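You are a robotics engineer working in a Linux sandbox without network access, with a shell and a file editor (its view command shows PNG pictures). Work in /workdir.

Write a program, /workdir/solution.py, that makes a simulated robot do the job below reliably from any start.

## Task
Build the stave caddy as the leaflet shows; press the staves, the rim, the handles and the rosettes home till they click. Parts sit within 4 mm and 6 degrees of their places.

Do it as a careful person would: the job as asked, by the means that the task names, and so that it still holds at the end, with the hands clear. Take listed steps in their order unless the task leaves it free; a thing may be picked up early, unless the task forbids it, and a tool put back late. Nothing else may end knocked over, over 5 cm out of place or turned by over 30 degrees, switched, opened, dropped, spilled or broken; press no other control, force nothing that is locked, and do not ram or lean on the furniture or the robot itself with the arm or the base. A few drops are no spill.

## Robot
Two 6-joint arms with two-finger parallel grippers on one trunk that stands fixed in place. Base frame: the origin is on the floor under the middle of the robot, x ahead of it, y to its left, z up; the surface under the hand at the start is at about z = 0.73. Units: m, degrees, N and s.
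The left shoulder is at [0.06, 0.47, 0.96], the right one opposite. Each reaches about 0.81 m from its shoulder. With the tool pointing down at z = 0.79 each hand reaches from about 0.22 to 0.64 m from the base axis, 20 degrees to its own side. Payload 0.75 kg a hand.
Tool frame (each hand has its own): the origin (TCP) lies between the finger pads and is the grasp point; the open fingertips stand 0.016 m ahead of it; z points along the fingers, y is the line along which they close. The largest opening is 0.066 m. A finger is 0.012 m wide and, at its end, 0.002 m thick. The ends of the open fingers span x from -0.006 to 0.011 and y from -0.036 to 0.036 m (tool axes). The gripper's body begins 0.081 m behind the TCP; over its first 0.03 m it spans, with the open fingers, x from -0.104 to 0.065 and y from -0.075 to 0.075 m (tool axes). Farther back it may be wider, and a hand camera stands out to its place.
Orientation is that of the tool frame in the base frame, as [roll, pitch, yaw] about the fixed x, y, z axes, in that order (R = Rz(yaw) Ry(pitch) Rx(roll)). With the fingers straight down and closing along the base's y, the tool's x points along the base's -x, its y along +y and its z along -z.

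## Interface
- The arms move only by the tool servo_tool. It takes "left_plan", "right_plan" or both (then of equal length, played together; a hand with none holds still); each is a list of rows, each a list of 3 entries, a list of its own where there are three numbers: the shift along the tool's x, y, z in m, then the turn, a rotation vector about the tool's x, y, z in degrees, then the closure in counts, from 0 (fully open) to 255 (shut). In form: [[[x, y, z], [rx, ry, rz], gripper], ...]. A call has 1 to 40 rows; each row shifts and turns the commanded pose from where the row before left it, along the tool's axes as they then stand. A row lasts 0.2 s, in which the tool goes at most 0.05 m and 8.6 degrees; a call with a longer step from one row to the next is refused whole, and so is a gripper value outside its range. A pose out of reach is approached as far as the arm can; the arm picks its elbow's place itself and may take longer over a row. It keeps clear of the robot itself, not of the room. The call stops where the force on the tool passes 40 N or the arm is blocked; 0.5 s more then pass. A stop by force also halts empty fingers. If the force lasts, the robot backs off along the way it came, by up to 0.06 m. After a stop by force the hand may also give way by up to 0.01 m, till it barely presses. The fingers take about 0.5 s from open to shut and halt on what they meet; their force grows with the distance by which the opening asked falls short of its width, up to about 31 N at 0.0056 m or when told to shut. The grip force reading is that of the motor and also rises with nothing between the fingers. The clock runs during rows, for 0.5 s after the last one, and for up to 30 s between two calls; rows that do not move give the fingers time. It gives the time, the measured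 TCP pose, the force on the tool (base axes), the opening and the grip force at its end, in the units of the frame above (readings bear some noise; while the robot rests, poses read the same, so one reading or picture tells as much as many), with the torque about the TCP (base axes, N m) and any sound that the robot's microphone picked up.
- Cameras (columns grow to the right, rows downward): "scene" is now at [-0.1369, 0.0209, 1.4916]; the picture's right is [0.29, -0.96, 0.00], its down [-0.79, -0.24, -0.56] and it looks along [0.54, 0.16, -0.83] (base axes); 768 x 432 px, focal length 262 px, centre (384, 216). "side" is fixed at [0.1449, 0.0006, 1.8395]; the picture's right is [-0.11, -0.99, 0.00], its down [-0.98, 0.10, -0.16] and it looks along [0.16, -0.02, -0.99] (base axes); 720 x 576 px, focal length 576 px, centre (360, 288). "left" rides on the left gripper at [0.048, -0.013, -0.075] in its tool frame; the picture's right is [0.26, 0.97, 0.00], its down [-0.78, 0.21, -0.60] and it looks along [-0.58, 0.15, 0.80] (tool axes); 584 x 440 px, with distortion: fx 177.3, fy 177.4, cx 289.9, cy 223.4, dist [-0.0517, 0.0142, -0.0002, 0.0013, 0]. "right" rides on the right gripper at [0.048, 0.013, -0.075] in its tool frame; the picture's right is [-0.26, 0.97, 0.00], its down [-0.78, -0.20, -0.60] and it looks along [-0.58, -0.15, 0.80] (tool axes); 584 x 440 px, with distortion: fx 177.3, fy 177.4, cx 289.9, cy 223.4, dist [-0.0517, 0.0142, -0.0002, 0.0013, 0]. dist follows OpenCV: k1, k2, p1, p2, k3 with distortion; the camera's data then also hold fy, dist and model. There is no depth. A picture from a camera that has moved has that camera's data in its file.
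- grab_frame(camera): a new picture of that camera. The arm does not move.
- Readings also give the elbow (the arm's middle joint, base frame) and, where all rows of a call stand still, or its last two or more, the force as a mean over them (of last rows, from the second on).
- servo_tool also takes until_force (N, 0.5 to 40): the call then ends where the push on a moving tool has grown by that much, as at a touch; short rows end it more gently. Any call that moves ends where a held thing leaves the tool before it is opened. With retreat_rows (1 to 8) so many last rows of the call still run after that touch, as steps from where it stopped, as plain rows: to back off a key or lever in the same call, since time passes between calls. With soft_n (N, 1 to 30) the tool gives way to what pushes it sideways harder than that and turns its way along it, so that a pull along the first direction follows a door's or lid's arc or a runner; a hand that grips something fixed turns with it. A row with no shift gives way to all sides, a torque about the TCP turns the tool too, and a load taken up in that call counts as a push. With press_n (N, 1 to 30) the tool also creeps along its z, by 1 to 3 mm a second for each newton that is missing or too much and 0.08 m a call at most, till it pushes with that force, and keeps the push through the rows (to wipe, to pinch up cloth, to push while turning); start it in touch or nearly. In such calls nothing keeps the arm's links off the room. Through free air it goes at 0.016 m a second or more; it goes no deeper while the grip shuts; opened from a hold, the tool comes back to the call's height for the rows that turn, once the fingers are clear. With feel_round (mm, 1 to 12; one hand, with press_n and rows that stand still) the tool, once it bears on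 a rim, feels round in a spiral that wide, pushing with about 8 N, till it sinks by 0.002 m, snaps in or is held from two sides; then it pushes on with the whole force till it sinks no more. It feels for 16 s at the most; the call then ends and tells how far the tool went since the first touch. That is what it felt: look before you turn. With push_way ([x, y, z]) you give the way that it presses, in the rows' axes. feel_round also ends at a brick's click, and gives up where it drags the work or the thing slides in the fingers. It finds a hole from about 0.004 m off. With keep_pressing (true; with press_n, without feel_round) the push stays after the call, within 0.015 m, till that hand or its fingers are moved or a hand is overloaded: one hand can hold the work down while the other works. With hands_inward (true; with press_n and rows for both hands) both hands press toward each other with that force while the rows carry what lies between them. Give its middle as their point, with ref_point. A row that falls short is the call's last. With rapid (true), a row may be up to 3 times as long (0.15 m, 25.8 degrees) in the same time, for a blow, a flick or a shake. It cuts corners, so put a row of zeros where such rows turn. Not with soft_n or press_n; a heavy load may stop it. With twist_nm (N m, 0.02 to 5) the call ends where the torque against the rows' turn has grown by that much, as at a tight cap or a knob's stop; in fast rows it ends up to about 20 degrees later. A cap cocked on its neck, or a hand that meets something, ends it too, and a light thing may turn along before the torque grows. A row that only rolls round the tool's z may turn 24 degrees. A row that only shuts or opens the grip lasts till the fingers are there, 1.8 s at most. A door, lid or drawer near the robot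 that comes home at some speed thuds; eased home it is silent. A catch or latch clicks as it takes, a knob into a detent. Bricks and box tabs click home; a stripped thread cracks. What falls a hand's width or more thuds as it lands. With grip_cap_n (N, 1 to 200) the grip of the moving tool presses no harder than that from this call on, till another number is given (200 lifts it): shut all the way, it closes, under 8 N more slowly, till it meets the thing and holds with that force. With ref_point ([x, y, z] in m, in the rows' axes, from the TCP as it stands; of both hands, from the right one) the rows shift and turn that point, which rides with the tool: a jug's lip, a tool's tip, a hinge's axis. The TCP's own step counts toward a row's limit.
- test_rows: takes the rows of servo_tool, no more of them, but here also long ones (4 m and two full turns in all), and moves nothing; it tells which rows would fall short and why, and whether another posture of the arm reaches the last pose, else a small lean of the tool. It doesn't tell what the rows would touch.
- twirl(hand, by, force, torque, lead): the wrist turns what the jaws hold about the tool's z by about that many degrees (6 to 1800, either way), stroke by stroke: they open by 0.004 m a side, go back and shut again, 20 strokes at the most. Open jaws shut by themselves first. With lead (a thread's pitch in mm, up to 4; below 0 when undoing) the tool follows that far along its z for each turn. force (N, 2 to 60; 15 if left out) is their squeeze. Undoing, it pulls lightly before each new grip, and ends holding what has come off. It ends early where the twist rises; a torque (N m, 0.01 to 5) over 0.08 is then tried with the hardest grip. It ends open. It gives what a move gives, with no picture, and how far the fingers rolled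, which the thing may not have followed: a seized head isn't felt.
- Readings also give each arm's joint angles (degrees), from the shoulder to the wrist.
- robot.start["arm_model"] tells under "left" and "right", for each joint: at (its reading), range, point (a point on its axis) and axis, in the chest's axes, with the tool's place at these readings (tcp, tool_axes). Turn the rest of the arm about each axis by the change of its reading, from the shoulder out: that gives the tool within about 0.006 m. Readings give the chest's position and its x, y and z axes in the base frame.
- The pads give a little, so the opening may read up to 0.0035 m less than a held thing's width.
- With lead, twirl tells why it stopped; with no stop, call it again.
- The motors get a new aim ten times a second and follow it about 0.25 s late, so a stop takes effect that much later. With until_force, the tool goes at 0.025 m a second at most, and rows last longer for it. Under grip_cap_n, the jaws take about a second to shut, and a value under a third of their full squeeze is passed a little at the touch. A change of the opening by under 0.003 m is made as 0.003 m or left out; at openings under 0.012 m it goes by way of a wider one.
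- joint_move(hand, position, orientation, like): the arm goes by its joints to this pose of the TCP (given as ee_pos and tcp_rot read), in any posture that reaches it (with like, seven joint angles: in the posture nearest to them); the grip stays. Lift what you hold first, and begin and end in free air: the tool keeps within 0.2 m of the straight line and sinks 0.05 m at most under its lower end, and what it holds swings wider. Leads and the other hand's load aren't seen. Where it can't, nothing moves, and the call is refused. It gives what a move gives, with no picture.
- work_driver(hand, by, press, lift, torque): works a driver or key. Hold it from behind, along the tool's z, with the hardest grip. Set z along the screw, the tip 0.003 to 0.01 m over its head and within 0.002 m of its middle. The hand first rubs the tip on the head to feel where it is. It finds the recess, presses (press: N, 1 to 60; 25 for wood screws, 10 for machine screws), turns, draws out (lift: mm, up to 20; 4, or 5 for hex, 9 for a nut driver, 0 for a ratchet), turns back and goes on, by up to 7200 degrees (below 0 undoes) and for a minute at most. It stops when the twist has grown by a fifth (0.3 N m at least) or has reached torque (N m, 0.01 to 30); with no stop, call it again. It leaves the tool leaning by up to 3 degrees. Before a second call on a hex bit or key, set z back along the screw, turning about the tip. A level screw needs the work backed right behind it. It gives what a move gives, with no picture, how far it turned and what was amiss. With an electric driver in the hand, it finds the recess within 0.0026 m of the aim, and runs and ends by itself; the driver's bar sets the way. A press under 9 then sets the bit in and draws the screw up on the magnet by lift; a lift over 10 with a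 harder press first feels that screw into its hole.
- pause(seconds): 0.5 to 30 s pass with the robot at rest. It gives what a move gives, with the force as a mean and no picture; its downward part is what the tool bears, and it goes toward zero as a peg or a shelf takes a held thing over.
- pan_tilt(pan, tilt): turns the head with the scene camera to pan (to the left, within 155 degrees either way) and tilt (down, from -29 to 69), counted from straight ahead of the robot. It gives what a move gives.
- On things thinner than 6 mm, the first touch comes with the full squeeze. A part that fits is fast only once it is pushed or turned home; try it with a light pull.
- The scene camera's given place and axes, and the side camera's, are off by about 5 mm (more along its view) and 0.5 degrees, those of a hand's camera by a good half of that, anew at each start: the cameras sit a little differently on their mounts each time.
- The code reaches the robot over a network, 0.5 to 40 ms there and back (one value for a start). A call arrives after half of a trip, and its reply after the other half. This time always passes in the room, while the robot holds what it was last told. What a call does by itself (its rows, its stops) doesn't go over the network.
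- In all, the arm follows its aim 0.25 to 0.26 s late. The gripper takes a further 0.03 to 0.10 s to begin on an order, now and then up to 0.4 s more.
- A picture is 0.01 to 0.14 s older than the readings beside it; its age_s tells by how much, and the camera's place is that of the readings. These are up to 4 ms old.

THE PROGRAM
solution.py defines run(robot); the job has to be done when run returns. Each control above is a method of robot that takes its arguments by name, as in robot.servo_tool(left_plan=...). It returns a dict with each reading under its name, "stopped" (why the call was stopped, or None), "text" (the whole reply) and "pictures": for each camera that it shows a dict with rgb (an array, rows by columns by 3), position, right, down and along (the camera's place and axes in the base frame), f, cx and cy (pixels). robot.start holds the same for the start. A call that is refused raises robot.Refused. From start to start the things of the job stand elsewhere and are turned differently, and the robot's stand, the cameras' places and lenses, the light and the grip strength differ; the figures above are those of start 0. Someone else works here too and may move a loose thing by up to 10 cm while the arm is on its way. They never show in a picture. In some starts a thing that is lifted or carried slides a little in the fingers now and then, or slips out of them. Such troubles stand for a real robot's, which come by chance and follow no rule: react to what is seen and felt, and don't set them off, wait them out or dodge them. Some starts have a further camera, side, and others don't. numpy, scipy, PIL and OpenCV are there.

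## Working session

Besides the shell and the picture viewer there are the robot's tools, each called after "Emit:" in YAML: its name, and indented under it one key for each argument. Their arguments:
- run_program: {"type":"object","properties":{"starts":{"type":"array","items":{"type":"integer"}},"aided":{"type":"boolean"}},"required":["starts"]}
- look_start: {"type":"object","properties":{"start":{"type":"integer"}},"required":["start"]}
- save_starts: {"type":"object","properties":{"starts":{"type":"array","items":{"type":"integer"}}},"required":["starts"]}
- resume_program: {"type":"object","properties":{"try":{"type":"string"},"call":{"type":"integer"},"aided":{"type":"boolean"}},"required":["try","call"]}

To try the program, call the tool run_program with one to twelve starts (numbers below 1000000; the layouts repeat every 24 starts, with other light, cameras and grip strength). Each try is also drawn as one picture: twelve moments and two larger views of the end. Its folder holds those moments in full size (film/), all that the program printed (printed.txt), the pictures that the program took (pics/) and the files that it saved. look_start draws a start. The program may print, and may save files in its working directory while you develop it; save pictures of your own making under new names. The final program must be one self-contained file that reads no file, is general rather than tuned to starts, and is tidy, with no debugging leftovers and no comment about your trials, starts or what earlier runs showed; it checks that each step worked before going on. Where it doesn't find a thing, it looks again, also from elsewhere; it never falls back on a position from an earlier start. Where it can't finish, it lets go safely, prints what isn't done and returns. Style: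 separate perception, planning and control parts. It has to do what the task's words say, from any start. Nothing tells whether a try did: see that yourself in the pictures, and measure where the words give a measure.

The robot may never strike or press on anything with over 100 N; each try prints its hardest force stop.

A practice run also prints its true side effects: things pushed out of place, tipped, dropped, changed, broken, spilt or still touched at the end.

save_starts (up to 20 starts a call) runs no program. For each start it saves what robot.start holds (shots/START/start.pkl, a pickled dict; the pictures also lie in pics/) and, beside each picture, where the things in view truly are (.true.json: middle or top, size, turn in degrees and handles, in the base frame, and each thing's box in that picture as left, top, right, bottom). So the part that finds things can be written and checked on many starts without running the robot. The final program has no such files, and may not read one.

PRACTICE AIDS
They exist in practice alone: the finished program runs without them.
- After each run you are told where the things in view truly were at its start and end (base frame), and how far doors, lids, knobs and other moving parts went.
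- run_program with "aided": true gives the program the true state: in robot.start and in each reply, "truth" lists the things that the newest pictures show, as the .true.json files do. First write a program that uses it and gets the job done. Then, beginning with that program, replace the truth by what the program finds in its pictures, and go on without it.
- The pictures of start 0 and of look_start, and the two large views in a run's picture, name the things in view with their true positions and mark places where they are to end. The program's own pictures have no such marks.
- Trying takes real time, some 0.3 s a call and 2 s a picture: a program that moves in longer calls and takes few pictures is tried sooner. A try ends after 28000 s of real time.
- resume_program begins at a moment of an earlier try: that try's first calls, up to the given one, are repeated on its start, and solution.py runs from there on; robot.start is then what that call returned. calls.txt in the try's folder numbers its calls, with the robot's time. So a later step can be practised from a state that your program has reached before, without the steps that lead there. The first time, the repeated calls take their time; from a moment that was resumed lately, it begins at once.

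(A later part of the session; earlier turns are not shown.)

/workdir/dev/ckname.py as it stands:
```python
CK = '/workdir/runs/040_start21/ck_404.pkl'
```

View /workdir/v/a.png

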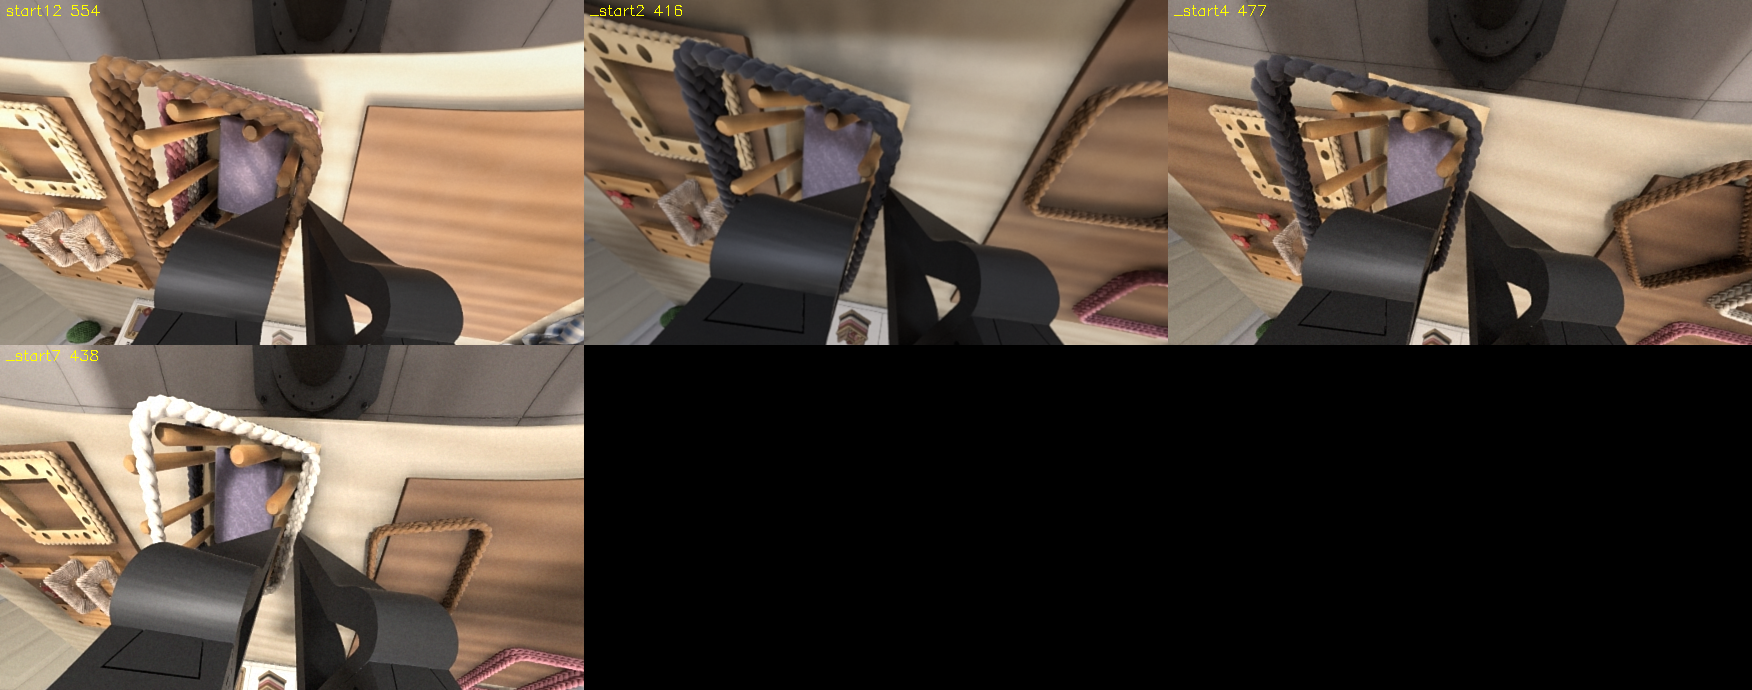

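```bash
cd /workdir/dev; wc -l src/*; cat build.sh res.sh; cat src/80_steps.py
```

```text
   121 src/00_head.py
    51 src/05_kit.py
    80 src/10_robot.py
   190 src/20_view.py
   105 src/30_holes.py
    39 src/35_calib.py
   196 src/40_edges.py
    23 src/41_table.py
    83 src/42_staves.py
    47 src/43_pad.py
   121 src/44_bands.py
    51 src/46_rim.py
    83 src/47_handle.py
    32 src/48_caddy.py
   215 src/50_control.py
   208 src/60_plan.py
   262 src/70_job.py
   360 src/80_steps.py
   177 src/82_top.py
    16 src/90_run.py
  2460 total
#!/bin/bash
# usage: build.sh [extra files...]  -> dev/lib.py (library) and solution.py (library + extras)
cd /workdir/dev
cat src/*.py > lib.py
cat lib.py "$@" > ../solution.py
#!/bin/bash
# usage: res.sh RUN CALL script -> builds a solution that resumes from that checkpoint
cd /workdir/dev; echo "CK = '/workdir/runs/$1/ck_$2.pkl'" > ckname.py; ls /workdir/runs/$1/ck_$2.pkl >/dev/null && ./build.sh devlog.py ckname.py $3 && python -c "import lib"


# ======================================================================================
# The job: its steps
# ======================================================================================

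TCP = np.zeros(3)
TRIES = 10
TRIAL_SHIFTS = [(-0.4, 0), (-0.4, 0), (-1.9, 0), (1.1, 0), (-0.4, 1.5), (-0.4, -1.5)]


class Job(Scout):
    def persist(self, arm, take, put, sits):
        """Takes a part and puts it in its place, again and again until it sits there."""
        self.misses = 0
        for self.tries in range(TRIES):
            try:
                if not arm.holds:
                    take(arm)
                put(arm)
            except Trouble as trouble:
                note("TROUBLE", trouble)
                self.back_off(arm)
            if not arm.holds and sits(arm):
                return
        raise Trouble("it does not come to sit right")

    def back_off(self, arm):
        """Takes the hand straight up, with empty fingers a little apart."""
        arm.relax()
        if not arm.holds:
            arm.grip(min(arm.width + 8 * MM, OPEN))
        arm.rise(max(self.crossing(arm) - arm.target[2, 3], 0), stride=0.02)

    def push_home(self, arm, tool, point, depth, opening):
        """Pushes the load into its holes, from a pose at their mouths, and lets go once it has sunk by depth.

        It is not pressed where the hand has landed wide; after each miss it is aimed a little differently.
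        """
        mouth = apply(tool, point)
        ahead, aside = TRIAL_SHIFTS[self.misses % len(TRIAL_SHIFTS)]
        aim = shifted(tool, spin(2, bearing(mouth - arm.chain.shoulder)) @ (ahead, aside, 0) * MM)
        clicks = arm.clicks
        for _ in range(4):
            arm.settle(shifted(aim, 4.5 * MM * UP), point, within=MM, tries=3)
            before = arm.at(point) - apply(aim, point)
            arm.move(shifted(aim, -3 * MM * UP), stride=0.003, free=False)
            miss = arm.at(point) - apply(aim, point)
            note("land", before / MM, miss / MM)
            if miss[2] < -0.7 * MM or np.linalg.norm(miss[:2]) < 1.4 * MM:
                break
            arm.move(shifted(aim, 8 * MM * UP), stride=0.004, free=False)
        self.clicked = arm.clicks > clicks or arm.press(aim, point, 16, mouth[2] - 0.018, mouth[2] - depth)
        note("try", ahead, aside, before / MM, miss / MM, (arm.at(point) - mouth) / MM, arm.force)
        if not self.clicked and arm.at(point)[2] > mouth[2] - depth:
            self.misses += 1
            arm.move(shifted(aim, 0.012 * UP), stride=0.004, free=False)
            if not self.rimmed or self.spot_caddy(arm.past_load(arm.look())):
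                raise Trouble("it has missed its hole")
            # The caddy has come along, so the pin is in its hole after all.
            note("STUCK")
            arm.move(shifted(aim, -2 * MM * UP), stride=0.003, free=False)
        arm.grip(opening)

    def tap_home(self, arm, point, place, blocks, give):
        """Sets the shut fingertips on a point, draws it over its place and presses.

        Returns whether it clicked, and whether it bore the fingertips to the end.
        """
        tool, tip = tapping_pose(arm.chain, point, blocks)
        arm.travel(shifted(tool, 6 * MM * UP), max(tool[2, 3] + 0.02, arm.target[2, 3]), 0)
        arm.settle(shifted(tool, 4 * MM * UP), tip, within=MM)
        arm.move(shifted(tool, -3 * MM * UP), stride=0.003, free=False)
        arm.bear(tool, tip, 5)
        clicked = arm.press(shifted(tool, place - point), tip, 31, point[2] - give)
        bore = arm.at(tip)[2] > point[2] - give
        arm.rise(0.025)
        return clicked, bore

    # The base

    def centre_base(self):
        """Hauls the base to where both arms reach it well."""
        spot, far = work_spot(*sight_room([view for _, view in self.table_views], self.places["base"]), self.places["base"])
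        note("spot", spot[:2, 3], far[:2, 3])
        arm = self.right
        for _ in range(8):
            self.seek_caddy(arm)
            base = self.places["base"]
            turn = wrap(yaw_of(spot) - yaw_of(base), 180)
            way, detour = (np.linalg.norm((end - base)[:2, 3]) for end in (spot, far))
            note("base", base[:2, 3], yaw_of(base))
            if way < 0.015 and abs(turn) < 18:
                break
            end, way = (far, detour) if abs(turn) > 20 + way / 0.0015 and way < detour else (spot, way)
            end = flat_pose(*end[:3, 3], yaw_of(base) + np.sign(turn) * min(abs(turn), 10 + way / 0.0015))
            other = self.left if arm is self.right else self.right
            if plan_haul(other.chain, base, end)[0] > plan_haul(arm.chain, base, end)[0] + 0.1:
                self.park(arm)
                arm = other
                continue
            try:
                self.haul(arm, base, end)
            except Trouble as trouble:
                note("TROUBLE", trouble)
            arm.relax()
            arm.rise(0.04)
            arm.closure = 0
        self.park(self.left)

    def haul(self, arm, start, end):
        merit, grip, width = plan_haul(arm.chain, start, end)
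        note("haul", arm.name, width, merit, tilt_of(grip))
        corner = lowest_corner(30)
        arm.travel(shifted(start @ grip, 6 * MM * UP), 0.85, width)
        arm.settle(shifted(start @ grip, 6 * MM * UP), corner, within=1.2 * MM)
        arm.move(shifted(start @ grip, -3 * MM * UP), stride=0.004, free=False)
        arm.bear(start @ grip, corner, 8)
        depth = arm.at(corner)[2]
        note("depth", (depth - BASE_TOP) / MM)
        if depth < BASE_TOP - 0.011:
            raise Trouble("the fingertips have missed the base")
        distance, angle = gap(start, end)
        count = int(max(distance / 0.018, angle / 8)) + 1
        for share in np.r_[np.arange(1, count + 1) / count, 1]:
            arm.bear(blend(start, end, share) @ grip, corner, 8)
            self.places["base"] = levelled(arm.tool @ inverse(grip), BASE_TOP)
            if arm.at(corner)[2] > depth + 3.5 * MM:
                raise Trouble("the fingertips have come out of the holes")

    # The pad

    def lay_pad(self):
        self.seek_caddy(self.right)
        self.persist(self.right, self.take_pad, self.put_pad, self.pad_sits)

    def take_pad(self, arm):
        pad = self.seek_pad()
        blocks = self.tray_blocks() + [Block(self.places["rim"], BASE_HALF, self.places["rim"][2, 3])]
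        easy, grip, pad, _ = best_transfer(arm.chain, pad_grips(), OPEN, (either_way(pad), blocks, 0.06),
                                           (either_way(self.places["base"]), [], 0.06))
        note("pad grip", pad[:3, 3] / MM, easy, 180 - tilt_of(grip), grip[:3, 3] / MM)
        arm.travel(shifted(pad @ grip, 0.045 * UP), SAFE_HEIGHT, OPEN)
        pads = find_pads(arm.look(), pad[:2, 3], 0.08, pad[2, 3])
        if not pads or gap(turned_like(pads[0], pad), pad)[0] > 0.015:
            raise Trouble("the pad is no longer where it was")
        pad = turned_like(pads[0], pad)
        arm.move(shifted(pad @ grip, 0.018 * UP))
        arm.settle(shifted(pad @ grip, 0.018 * UP))
        arm.move(pad @ grip, stride=0.008)
        held = inverse(pad) @ arm.tool
        arm.grip(0.052)
        note("pad width", arm.width, (held - grip)[:3, 3] / MM)
        if not arm.holds:
            raise Trouble("the pad is not in the fingers")
        arm.load, arm.load_bodies = inverse(shifted(grip, (held - grip)[:3, 3] * [1, 0, 1])), [PAD_BODY]
        arm.taken_at = pad @ grip
        arm.rise(0.02)

    def put_pad(self, arm):
        base = self.places["base"]
        self.seek_caddy(arm)
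        if gap(base, self.places["base"])[0] > 6 * MM:
            base = self.places["base"]
        tool = easiest(arm.chain, [place @ inverse(arm.load) for place in either_way(base)], arm.width)
        arm.travel(shifted(tool, 5 * MM * UP), BASE_TOP + 0.06)
        arm.settle(shifted(tool, 5 * MM * UP))
        arm.move(shifted(tool, -0.5 * MM * UP), stride=0.003, free=False)
        arm.grip(OPEN)
        arm.rise(0.03)

    def pad_sits(self, arm):
        view, base = self.seek_caddy(arm), self.places["base"]
        for pad in find_pads(view, base[:2, 3], 0.15, BASE_TOP)[:1]:
            self.places["pad"] = pad
            distance, angle = gap(turned_like(pad, base), base)
            note("pad on base", distance / MM, angle)
            return max(distance / MM, angle) < 2 + 0.25 * self.tries
        return False

    # The staves

    def set_staves(self):
        arm = self.right
        while not self.standing.all():
            holes = apply(self.places["base"], STAVE_HOLES)
            self.hole = np.where(self.standing, 0, np.linalg.norm(holes - arm.chain.shoulder, axis=1)).argmax()
            self.clicked = False
            self.persist(arm, self.take_stave, self.put_stave, self.stave_sits)
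            checkpoint(self, "stave")

    def stave_top(self):
        return apply(self.places["base"], STAVE_HOLES[self.hole] + (STAVE_TOP - BASE_TOP) * UP)

    def take_stave(self, arm):
        if not self.racked.any():
            raise Trouble("no stave is left")
        slot = np.flatnonzero(self.racked)[0]
        foot = apply(self.places["rack"], RACK_PLACES[slot])
        blocks = self.tray_blocks(without=slot)
        easy, (pick, _) = stave_grip(arm.chain, [(foot + STAVE_LENGTH * UP, 0.026, blocks, 0.11),
                                                 (self.stave_top(), 0.02, self.stave_blocks(), 0.11)])
        note("stave", slot, "hole", self.hole, easy, 180 - tilt_of(pick))
        arm.travel(shifted(pick, 0.035 * UP), self.floor, 0.04)
        rack, backing, each = fit_rack(arm.look(), self.places["rack"], self.racked)
        seen = apply(rack, RACK_PLACES[slot])
        note("racked", (seen - foot) / MM, backing, each[slot])
        if backing < 0.35:
            self.seek_rack()
            raise Trouble("the stave rack is no longer where it was")
        self.places["rack"], self.racked[slot] = rack, False
        self.close_on(arm, pose(seen), shifted(pick, -foot), 0.026, 0.012, [STAVE_BODY])
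        arm.rise(0.025)

    def put_stave(self, arm):
        rotation = holding_pose(arm.chain, self.stave_top(), arm.load, self.stave_blocks())[:3, :3]

        def upright(foot):
            return grip_at(foot, turn_onto(rotation @ arm.load[:3, 2], UP) @ rotation, arm.load[:3, 3])

        arm.travel(upright(apply(self.places["base"], (0, 0, 0.1))), self.crossing(arm))
        view = arm.look()
        self.confirm_caddy(arm, arm.past_load(view))
        arm.travel(upright(apply(self.places["base"], (0, 0, 0.028))), arm.target[2, 3])
        close = arm.look()
        stave, backing = sight_held_stave([view, close], arm.tool, arm.tool @ arm.load)
        note("held", apply(inverse(arm.tool), stave[:3, 3]) / MM - arm.load[:3, 3] / MM, tilt_of(stave), backing)
        if backing < 0.35:
            raise Trouble("the stave is not to be seen in the fingers")
        arm.load = inverse(arm.tool) @ stave
        self.confirm_caddy(arm, arm.past_load(close))
        hole, foot = apply(self.places["base"], STAVE_HOLES[self.hole]), arm.load[:3, 3]
        arm.move(upright(hole + 0.028 * UP), upright(hole + 0.004 * UP))
        self.push_home(arm, upright(hole), foot, 5.5 * MM, 0.02)
        arm.rise(0.035)

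    def stave_sits(self, arm):
        """Whether a stave stands in the hole; one that has not clicked yet is pressed home."""
        firm = 0
        for _ in range(TRIES):
            if self.clicked or firm == 2:
                self.standing[self.hole] = True
                return True
            arm.closure = 0
            view = self.seek_caddy(arm)
            if self.marks[self.hole] > 0.85:
                return False
            _, top, backing = sight_loose_stave(view, self.stave_top() - (STAVE_LENGTH - MM) * UP)
            note("in hole?", (top - self.stave_top()) / MM, backing, self.marks[self.hole])
            self.clicked, bore = self.tap_home(arm, top, self.stave_top(), self.stave_blocks(), 6 * MM)
            firm += bore
            note("tapped", self.clicked, bore)
        raise Trouble("a stave cannot be pressed home")

    # The bands

    def slip_on_bands(self):
        self.park(self.right)
        while self.layers < len(BANDS):
            self.colour = BANDS[self.layers]
            self.persist(self.left, self.take_band, self.put_band, self.band_sits)
            self.layers += 1
            checkpoint(self, "band")
        self.park(self.left)

    def band_places(self, depth):
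        """The poses of a band whose underside is so far below the staves' tops."""
        return either_way(levelled(self.places["base"], STAVE_TOP - depth))

    def take_band(self, arm):
        band = self.seek_band(self.colour)
        easy, grip, band, _ = best_transfer(arm.chain, band_grips(), 0.022, (either_way(band), self.band_blocks(), 0.1),
                                            (self.band_places(0.006), self.stave_blocks(), 0.04))
        note("band grip", band[:3, 3] / MM, tilt_of(band), easy, 180 - tilt_of(grip), grip[:3, 3] / MM)
        arm.travel(shifted(band @ grip, 0.07 * UP), SAFE_HEIGHT, 0.04)
        seen, backing = fit_band([arm.look().shrunk(2)], band)
        note("band again", (seen - band)[:3, 3] / MM, backing)
        if backing < 0.4:
            raise Trouble("the band is no longer where it was")
        self.close_on(arm, seen, grip, 0.022, 0.016, BAND_BODY, 4)
        self.lift_clear(arm)

    def close_on(self, arm, part, grip, width, depth, bodies, newtons=200):
        """Comes down on a part by this depth, with the fingers so far apart, and grips it."""
        tool = part @ grip
        arm.closure = closure_for(width)
        arm.move(shifted(tool, depth * UP), stride=0.02)
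        arm.settle(shifted(tool, depth * UP), within=1.2 * MM, tries=3)
        arm.move(tool, stride=0.008)
        miss = apply(inverse(tool), arm.at(TCP))
        arm.grip(0, newtons)
        note("closed", arm.width, miss / MM)
        if not arm.holds:
            raise Trouble("it is not in the fingers")
        arm.load, arm.load_bodies, arm.taken_at = inverse(grip @ pose(miss * [1, 0, 1])), bodies, tool

    def put_back(self, arm):
        """Sets the load down where it was taken."""
        above = shifted(arm.taken_at, (max(PLATFORM_EDGE + 0.1 - arm.taken_at[0, 3], 0), 0, 0.04))
        arm.travel(above, self.crossing(arm))
        arm.move(shifted(arm.taken_at, 0.02 * UP), shifted(arm.taken_at, MM * UP), stride=0.008, free=False)
        arm.grip(min(arm.width + 0.016, OPEN))
        arm.rise(0.04)

    def lift_clear(self, arm):
        """Lifts the load off the tray and, where the robot's platform stands out over it, draws it forward."""
        arm.rise(0.03)
        nearest = apply(arm.tool @ arm.load, np.vstack(arm.load_bodies))[:, 0].min()
        if nearest < PLATFORM_EDGE + 0.015:
            arm.move(shifted(arm.target, (PLATFORM_EDGE + 0.02 - nearest, 0, 0)), stride=0.015)

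    def hover(self, arm, places, blocks=()):
        """Holds the load at the easiest of these poses and takes a picture."""
        tool = easiest(arm.chain, [place @ inverse(arm.load) for place in places], arm.width, blocks, 0.02)
        arm.travel(tool, max(tool[2, 3], self.crossing(arm)))
        return arm.look()

    def confirm_caddy(self, arm, view):
        if not self.spot_caddy(view):
            self.seek_caddy(arm)
            raise Trouble("the base is no longer where it was")

    def put_band(self, arm):
        """A grip squashes a band. So its gripped wall is set on the staves and the fingers are only loosened:
        the band springs back, tips level in them, and can be drawn over the staves."""
        view = self.hover(arm, self.band_places(-0.022))
        load, squashed, backing = sight_held_band(view, arm.tool, arm.load)
        if backing < 0.45:
            self.put_back(arm)
            raise Trouble("the band is not to be seen in the fingers")
        self.confirm_caddy(arm, view.behind([apply(arm.tool @ squashed, bar) for bar in BAND_BODY]))
        band = min(self.band_places(0), key=lambda place: gap(place, arm.tool @ load)[1])

        def wall_at(along, out, up, roll):
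            wall = pose(np.array([along * np.sign(inverse(load)[0, 3]), out, up]) * MM, spin(0, -roll))
            return band @ wall @ pose((0, -BAND_HALF[1], 0)) @ inverse(load)

        arm.move(wall_at(-5, 36.5, 8, 9))
        arm.settle(wall_at(-5, 36.5, 6, 9), within=0.8 * MM)
        arm.move(wall_at(-5, 36.5, -1, 9), stride=0.004, free=False)
        note("set", apply(inverse(wall_at(-5, 36.5, 0, 9)), arm.at(TCP)) / MM)
        arm.grip(arm.width + 3.2 * MM)
        stroke = [(-5, 36.5, -1, -3), (6, 36.5, -2, -3), (1, 36.5, -2, -3), (1, 49, -2, 3), (1, 49, -9, 9)]
        arm.move(*(wall_at(*step) for step in stroke), stride=0.003, free=False)
        checkpoint(self, "low")
        arm.grip(0.015)
        arm.rise(0.05)

    def band_sits(self, arm):
        """Whether the band lies level round the staves and covers the one before it."""
        arm.closure = 0
        for _ in range(2):
            view, base = self.seek_caddy(arm), self.places["base"]
            view = view.behind([apply(base, STAVE_CORE + hole - HOLE_DEPTH * UP) for hole in STAVE_HOLES])
            shares = [colour_shares(view, levelled(base, BASE_TOP + layer * BAND_HEIGHT), BANDS[layer]).min()
                      for layer in range(self.layers + 1)]
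            note("band on", shares)
            if shares[-1] > 0.45 and max(shares[-2:-1], default=0) < 0.7:
                return True
        return False
```

```bash
cd /workdir/dev; cat src/00_head.py src/05_kit.py src/50_control.py
```

```text
"""Builds the stave caddy: pad, ten staves, four bands, rim, two handles and two rosettes.

Sections: geometry, kit and robot data, perception, control, planning, the job.
Lengths are in metres, angles in degrees, poses are 4 x 4 matrices in the base frame.
"""
import contextlib
import copy
import functools
import itertools

import cv2
import numpy as np
from scipy import ndimage
from scipy.optimize import least_squares
from scipy.spatial.transform import Rotation

MM = 0.001
UP = np.array([0.0, 0.0, 1.0])


def note(*words):
    pass


class Trouble(Exception):
    """A step has not worked out."""


# ======================================================================================
# Geometry
# ======================================================================================

def spin(axis, angle):
    """Rotation matrix about the x (0), y (1) or z (2) axis."""
    c, s = np.cos(np.radians(angle)), np.sin(np.radians(angle))
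    i, j = (axis + 1) % 3, (axis + 2) % 3
    m = np.eye(3)
    m[i, i], m[i, j], m[j, i], m[j, j] = c, -s, s, c
    return m


def from_rotvec(vector):
    return cv2.Rodrigues(np.radians(np.asarray(vector, float)))[0]


def to_rotvec(matrix):
    return Rotation.from_matrix(matrix).as_rotvec(degrees=True)


def turn_onto(a, b):
    """The shortest rotation that takes one direction to another."""
    axis = np.cross(a, b)
    return from_rotvec(unit(axis) * np.degrees(np.arctan2(np.linalg.norm(axis), np.dot(a, b))))


def pose(position=(0, 0, 0), rotation=np.eye(3)):
    m = np.eye(4)
    m[:3, :3], m[:3, 3] = rotation, position
    return m


def flat_pose(x, y, z, yaw):
    return pose((x, y, z), spin(2, yaw))


def inverse(m):
    return pose(-m[:3, :3].T @ m[:3, 3], m[:3, :3].T)


def apply(m, points):
    return np.asarray(points, float) @ m[:3, :3].T + m[:3, 3]


def shifted(m, shift):
    return pose(m[:3, 3] + shift, m[:3, :3])


def nudged(m, change):
    """The pose shifted (mm) along and turned about its own axes."""
    return m @ pose(np.asarray(change[:3]) * MM, from_rotvec(change[3:]))


def blend(a, b, share):
    turn = from_rotvec(share * to_rotvec(a[:3, :3].T @ b[:3, :3]))
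    return pose(a[:3, 3] + share * (b[:3, 3] - a[:3, 3]), a[:3, :3] @ turn)


def gap(a, b):
    """Distance and angle between two poses."""
    return np.linalg.norm(a[:3, 3] - b[:3, 3]), np.linalg.norm(to_rotvec(a[:3, :3].T @ b[:3, :3]))


def unit(v):
    v = np.asarray(v, float)
    return v / np.maximum(np.linalg.norm(v, axis=-1, keepdims=True), 1e-12)


def bearing(v):
    return np.degrees(np.arctan2(v[1], v[0]))


def heading(angle):
    return spin(2, angle)[:, 0]


def yaw_of(m):
    return bearing(m[:3, 0])


def tilt_of(m):
    return np.degrees(np.arccos(np.clip(m[2, 2], -1, 1)))


def wrap(angle, period=360.0):
    return (angle + period / 2) % period - period / 2


def hand_down(yaw, lean=0.0, lean_to=None):
    """Tool rotation with the camera facing along yaw and the fingers leaning towards lean_to."""
    across = heading((yaw if lean_to is None else lean_to) - 90)
    return from_rotvec(lean * across) @ spin(2, yaw) @ np.diag([-1.0, 1.0, -1.0])


# ======================================================================================
# The kit, as the leaflet shows it
# ======================================================================================

def rectangle(x, y, z=0.0):
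    return np.array([(x, y, z), (-x, y, z), (-x, -y, z), (x, -y, z)], float) * MM


def cuboid(x, y, low, high, middle=(0, 0)):
    return np.vstack([rectangle(x, y, low), rectangle(x, y, high)]) + np.array([*middle, 0]) * MM


def frame(x, y, inner_x, inner_y, height):
    """The corners of a frame's four bars."""
    return [bar for side in (-1, 1) for bar in (cuboid(x, (y - inner_y) / 2, 0, height, (0, side * (y + inner_y) / 2)),
                                                cuboid((x - inner_x) / 2, y, 0, height, (side * (x + inner_x) / 2, 0)))]


TABLE, TRAY = 0.730, 0.738
BASE_HALF, BASE_TOP = (68 * MM, 52 * MM), 0.748
STAVE_HOLES = np.vstack([rectangle(36, 38), rectangle(54, 18), rectangle(0, 38)[::2]])
HOLE_RADIUS, HOLE_DEPTH = 4.65 * MM, 12 * MM
PAD_HALF, PAD_THICKNESS, PAD_ROUNDING = (46 * MM, 29 * MM), 14 * MM, 2.5 * MM
PAD_BODY = cuboid(46, 29, 0, 13)
STAVE_LENGTH, STAVE_RADIUS, STAVE_END_RADIUS, STAVE_TAPER = 96 * MM, 4.5 * MM, 3 * MM, 3 * MM
STAVE_TOP = BASE_TOP - HOLE_DEPTH + STAVE_LENGTH
STAVE_BODY, STAVE_CORE = cuboid(7, 7, -2, 96), cuboid(4.7, 4.7, 12, 96)
BANDS = ["black", "cream", "pink", "brown"]
BAND_HALF, BAND_CORNER, BAND_WALL, BAND_HEIGHT = (64 * MM, 48 * MM), 12 * MM, 7 * MM, 18 * MM
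BAND_BODY = frame(68, 52, 60, 44, 18)
HANDLE_HOLES = rectangle(54, 34)
ROSETTE_HOLES = rectangle(18, 38)[1::2]
RIM_HOLES = np.vstack([STAVE_HOLES, HANDLE_HOLES, ROSETTE_HOLES])
RIM_THICKNESS, RIM_WINDOW = 12 * MM, (44.5 * MM, 29.5 * MM)
RIM_BODY = [bar - RIM_THICKNESS * UP for bar in frame(68, 52, 44, 29, 12)]
HANDLE_CORNERS = np.array([(39.8, 0, 3.3), (30.8, 0, 39), (-30.8, 0, 39), (-39.8, 0, 3.3)]) * MM
HANDLE_RADIUS, HANDLE_PEG, HANDLE_TOP = 4.2 * MM, 9 * MM, 43 * MM
HANDLE_BODY = np.vstack([rectangle(46, 6, -2), rectangle(36, 6, 45)])
HANDLE_SEATS = [flat_pose(x * MM, 0, 0, 90) for x in (54, -54)]
# A rosette's heights are counted from the end of its pin.
ROSETTE_RADIUS, ROSETTE_PIN, ROSETTE_FACE = 15 * MM, 10 * MM, 18 * MM
HEART_RADIUS, HEART_TOP = 7.1 * MM, 22 * MM
ROSETTE_BODY = cuboid(16, 16, 10, 23)

# The right tray's fixed racks, in the frame of the stave rack.
RACK_PLACES = np.array([(x, y, 0) for x in (-22.5, 22.5) for y in (100, 50, 0, -50, -100)]) * MM
HANDLE_RACK, ROSETTE_RACK = flat_pose(-0.103, 0.082, 0, 0), flat_pose(-0.114, -0.0675, 0, 0)
HANDLE_SLOTS = [HANDLE_RACK @ flat_pose(0, y * MM, 12 * MM, 0) for y in (28, -28)]
RACK_HEIGHT, RACK_HOLE_RADIUS, TRAY_MIDDLE = 14 * MM, 5.1 * MM, (-0.116, 0, 0)

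# ======================================================================================
# Control
# ======================================================================================

STIFFNESS = np.array([43.0, 265.0, 227.0, 10.4, 37.0, 10.4])
# How far each joint's aim lies beyond the joint while it turns down (first row) or up;
# for the shoulder, per metre of reach.
TRAILS = np.array([[-0.27, -4.0, -0.8, -0.15, -0.3, -0.25], [0.27, -1.1, 0.0, 0.15, -0.05, 0.25]])
OPEN = 66 * MM


def closure_for(width):
    return int(round(np.clip(255 * (1 - width / OPEN), 0, 255)))


class Arm:
    """Drives one arm to true poses, allowing for the sag and the friction of its soft joints."""

    def __init__(self, robot, name):
        self.robot, self.name, self.chain = robot, name, Chain(name)
        self.closure, self.clicks = 0, 0
        self.load, self.load_bodies, self.taken_at = np.eye(4), [cuboid(0, 0, 0, 0)], None
        self.take(robot.start)
        self.assume(self.joints)
        self.trails, self.run_up = TRAILS.copy(), np.zeros(6)

    def take(self, reply):
        rotation = Rotation.from_euler("xyz", reply[self.name + "_tcp_rot"], degrees=True).as_matrix()
        self.joints = self.chain.solve(pose(reply[self.name + "_ee_pos"], rotation))
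        self.width = reply[self.name + "_width"]
        self.force = np.array(reply[self.name + "_wrist_force"], float)
        self.reply = reply
        self.clicks += sum(str(reply.get("heard")).count(sound) for sound in ("snap", "click"))

    def assume(self, aim):
        """Takes it that the robot's command stands at these joint aims."""
        self.aim, self.command = np.array(aim), self.chain.forward(aim)
        self.goal, self.trail = self.joints.copy(), aim - self.joints
        self.strain, self.side_push = np.zeros(6), np.zeros(3)

    @property
    def tool(self):
        return self.chain.true_pose(self.joints)

    @property
    def target(self):
        return self.chain.true_pose(self.goal)

    @property
    def holds(self):
        """Whether something keeps the fingers apart."""
        return self.width > OPEN * (1 - self.closure / 255) + 2.5 * MM

    def at(self, point):
        """Where a point of the tool is."""
        return apply(self.tool, point)

    def overhang(self):
        """How far below the TCP a held part may reach."""
        corners = apply(self.load, np.vstack(self.load_bodies)) if self.holds else np.zeros((1, 3))
        return np.linalg.norm(corners[:, ::2], axis=1).max()

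    def loading(self, q):
        """Scale of each joint's trail: the shoulder's grows with the reach."""
        wrist = self.chain.links(q)[1][4]
        return np.array([1, np.linalg.norm((wrist - self.chain.shoulder)[:2]), 1, 1, 1, 1])

    def jump(self, tool):
        """Goes to a pose by the joints, after which the robot's aim is known exactly."""
        q = self.chain.joints_for(tool)
        aim = self.chain.forward(q)
        angles = Rotation.from_matrix(aim[:3, :3]).as_euler("xyz", degrees=True)
        self.take(self.robot.joint_move(hand=self.name, position=aim[:3, 3].tolist(), orientation=angles.tolist(),
                                        like=np.insert(q, 2, 0.0).tolist()))
        self.assume(q)

    def rows_to(self, aim, eased):
        """Rows that take the robot's command to these joint aims; eased rows slow down towards the end."""
        start, end = self.command, self.chain.forward(aim)
        distance, angle = gap(start, end)
        count = int(max(distance / 0.047, angle / 8.2)) + 1
        shares = list(np.arange(1, count + 1) / count)
        while eased and (1 - ([0] + shares)[-2]) * (distance + angle * 2 * MM) > 1.5 * MM:
            shares.insert(-1, (1 + ([0] + shares)[-2]) / 2)
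        rows = []
        for share in shares:
            step = inverse(self.command) @ blend(start, end, share)
            shift, turn = np.round(step[:3, 3], 4), np.round(to_rotvec(step[:3, :3]), 2)
            rows.append([shift.tolist(), turn.tolist(), self.closure])
            self.command = self.command @ pose(shift, from_rotvec(turn))
        self.aim = np.array(aim)
        return rows

    def send(self, aims, rest=1, **options):
        """Plays these joint aims as rows and waits for some rows more."""
        rows = [row for k, aim in enumerate(aims) for row in self.rows_to(aim, k == len(aims) - 1)]
        rows += [[[0, 0, 0], [0, 0, 0], self.closure]] * rest
        for first in range(0, len(rows), 40):
            self.take(self.robot.servo_tool(**{self.name + "_plan": rows[first:first + 40]}, **options))
            if self.reply["stopped"]:
                self.assume(self.joints + self.trail)
                raise Trouble("the %s arm was stopped: %s" % (self.name, self.reply["stopped"]))
            if "out of reach" in self.reply["text"]:
                self.assume(self.joints + self.trail)
                raise Trouble("the %s arm fell short" % self.name)

    def aims_along(self, waypoints, stride):
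        """Joint aims for straight lines through the waypoints, each ahead of its joint by the trail."""
        aims, start = [], self.target
        self.run_up = np.zeros(6)
        for end in waypoints:
            distance, angle = gap(start, end)
            count = int(max(distance / stride, angle / 7.5)) + 1
            for k in range(count):
                q = self.chain.joints_for(blend(start, end, (k + 1) / count))
                step = q - self.goal
                self.run_up = np.where(step * self.run_up > 0, self.run_up + step, step)
                wanted = np.where(step > 0, self.trails[1], self.trails[0]) * self.loading(q)
                self.trail = self.trail + (wanted - self.trail) * np.clip(np.abs(self.run_up) / 0.05 - 0.5, 0, 1)
                self.goal = q
                aims.append(q + self.trail)
            start = end
        return aims

    def move(self, *waypoints, stride=0.04, rest=1, free=True):
        """Moves through the waypoints; in free air, learns the trails from where it has got to."""
        self.send(self.aims_along(waypoints, stride), rest)
        if free:
            self.goal, self.trail = self.joints.copy(), self.aim - self.joints
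            surprise = np.clip(self.trail / self.loading(self.goal) - self.trails, -1, 1)
            self.trails += 0.35 * surprise * [self.run_up < -0.07, self.run_up > 0.07]

    def travel(self, tool, height, width=None):
        """Rises to a height, crosses over without winding up the wrist, and comes down to a pose."""
        start, end = (shifted(m, max(height - m[2, 3], 0) * UP) for m in (self.target, tool))
        first, last = self.chain.solve(start), self.chain.solve(end)
        count = int(np.abs(last - first).max() / 20) + 1
        over = [pose(blend(start, end, share)[:3, 3], self.chain.forward(first + share * (last - first))[:3, :3])
                for share in np.arange(1, count) / count]
        if width is not None:
            if gap(start, self.target)[0] > MM:
                self.move(start, rest=0, free=False)
            self.closure = closure_for(width)
        self.move(start, *over, end, tool)

    def settle(self, tool, point=(0, 0, 0), within=0.7 * MM, tries=5):
        """Moves until a point of the tool is where this pose puts it."""
        for _ in range(tries):
            distance = np.linalg.norm(self.at(point) - apply(tool, point))
            if distance < within and gap(self.tool, tool)[1] < 0.7:
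                break
            self.move(tool, stride=0.01)

    def grip(self, width, newtons=200):
        self.closure = closure_for(width)
        self.send([], rest=4 if newtons > 30 else 10, grip_cap_n=newtons)

    def bear(self, tool, point, newtons, stride=0.008):
        """Takes a point of the tool to a place, at whatever height it bears, and pushes it down there.

        The aims trail as on a way down, and are strained beyond the joints so that the push is
        straight; what the point then misses sideways is made up for in the next push.
        """
        place = apply(tool, point)
        tool, start = shifted(tool, UP * (self.at(point) - place)), self.target
        self.goal = self.chain.joints_for(shifted(start, (tool[2, 3] - start[2, 3] + 2 * MM) * UP))
        aims = np.array(self.aims_along([tool], stride))
        aims = np.vstack([aims, aims[-1]])
        levers = self.chain.levers(self.goal + self.chain.offsets, place)
        strain = np.degrees(levers @ (self.side_push - newtons * UP) / STIFFNESS)
        if not self.strain.any():
            aims = np.vstack([aims, aims[-1], aims[-1]])
        strains, self.strain = np.linspace(self.strain, strain, len(aims) + 1)[1:], strain
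        self.send(aims + strains)
        miss = (place - self.at(point)) * [1, 1, 0]
        wanted = self.side_push + 0.6 * np.linalg.solve(levers.T / STIFFNESS @ levers, miss) * [1, 1, 0]
        axes = spin(2, bearing(place - self.chain.shoulder))
        self.side_push = axes @ np.clip(wanted @ axes, -6, 6)

    def relax(self):
        """Stops pushing and stays where it is."""
        aim = self.joints + self.trails.mean(0) * self.loading(self.joints)
        self.send(np.linspace(self.aim, aim, 3)[1:])
        self.assume(aim)

    def press(self, tool, point, most, lowest, highest=np.inf):
        """Pushes down at a pose, harder and harder, until a click; returns whether one came.

        It ends without one at the most force, when the point has sunk below the lowest height,
        or when a fair push leaves it above the highest.
        """
        clicks, pushed = self.clicks, []
        for newtons in np.arange(6, most + 13, 3.5):
            self.bear(tool, point, newtons)
            pushed.append((newtons, *((self.at(point) - apply(tool, point)) / MM).round(1), round(self.force[2], 1)))
            height = self.at(point)[2]
            if self.clicks > clicks or height < lowest or self.force[2] > (most if height < highest else 9):
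                break
        note("press", len(pushed), np.array(pushed[0]), np.array(pushed[-1]), self.clicks - clicks)
        self.relax()
        return self.clicks > clicks

    def rise(self, height, stride=0.012):
        self.move(shifted(self.target, height * UP), stride=stride, free=False)

    def past_load(self, view):
        """The view without what the held part hides."""
        return view.behind([apply(self.tool @ self.load, body) for body in self.load_bodies if self.holds])

    def look(self):
        picture = self.robot.grab_frame(camera=self.name)["pictures"][self.name]
        view = View(picture, self.tool @ self.chain.mount(), self.joints.copy(), self.width)
        mask_fingers(view, self.chain.mount())
        return view
```

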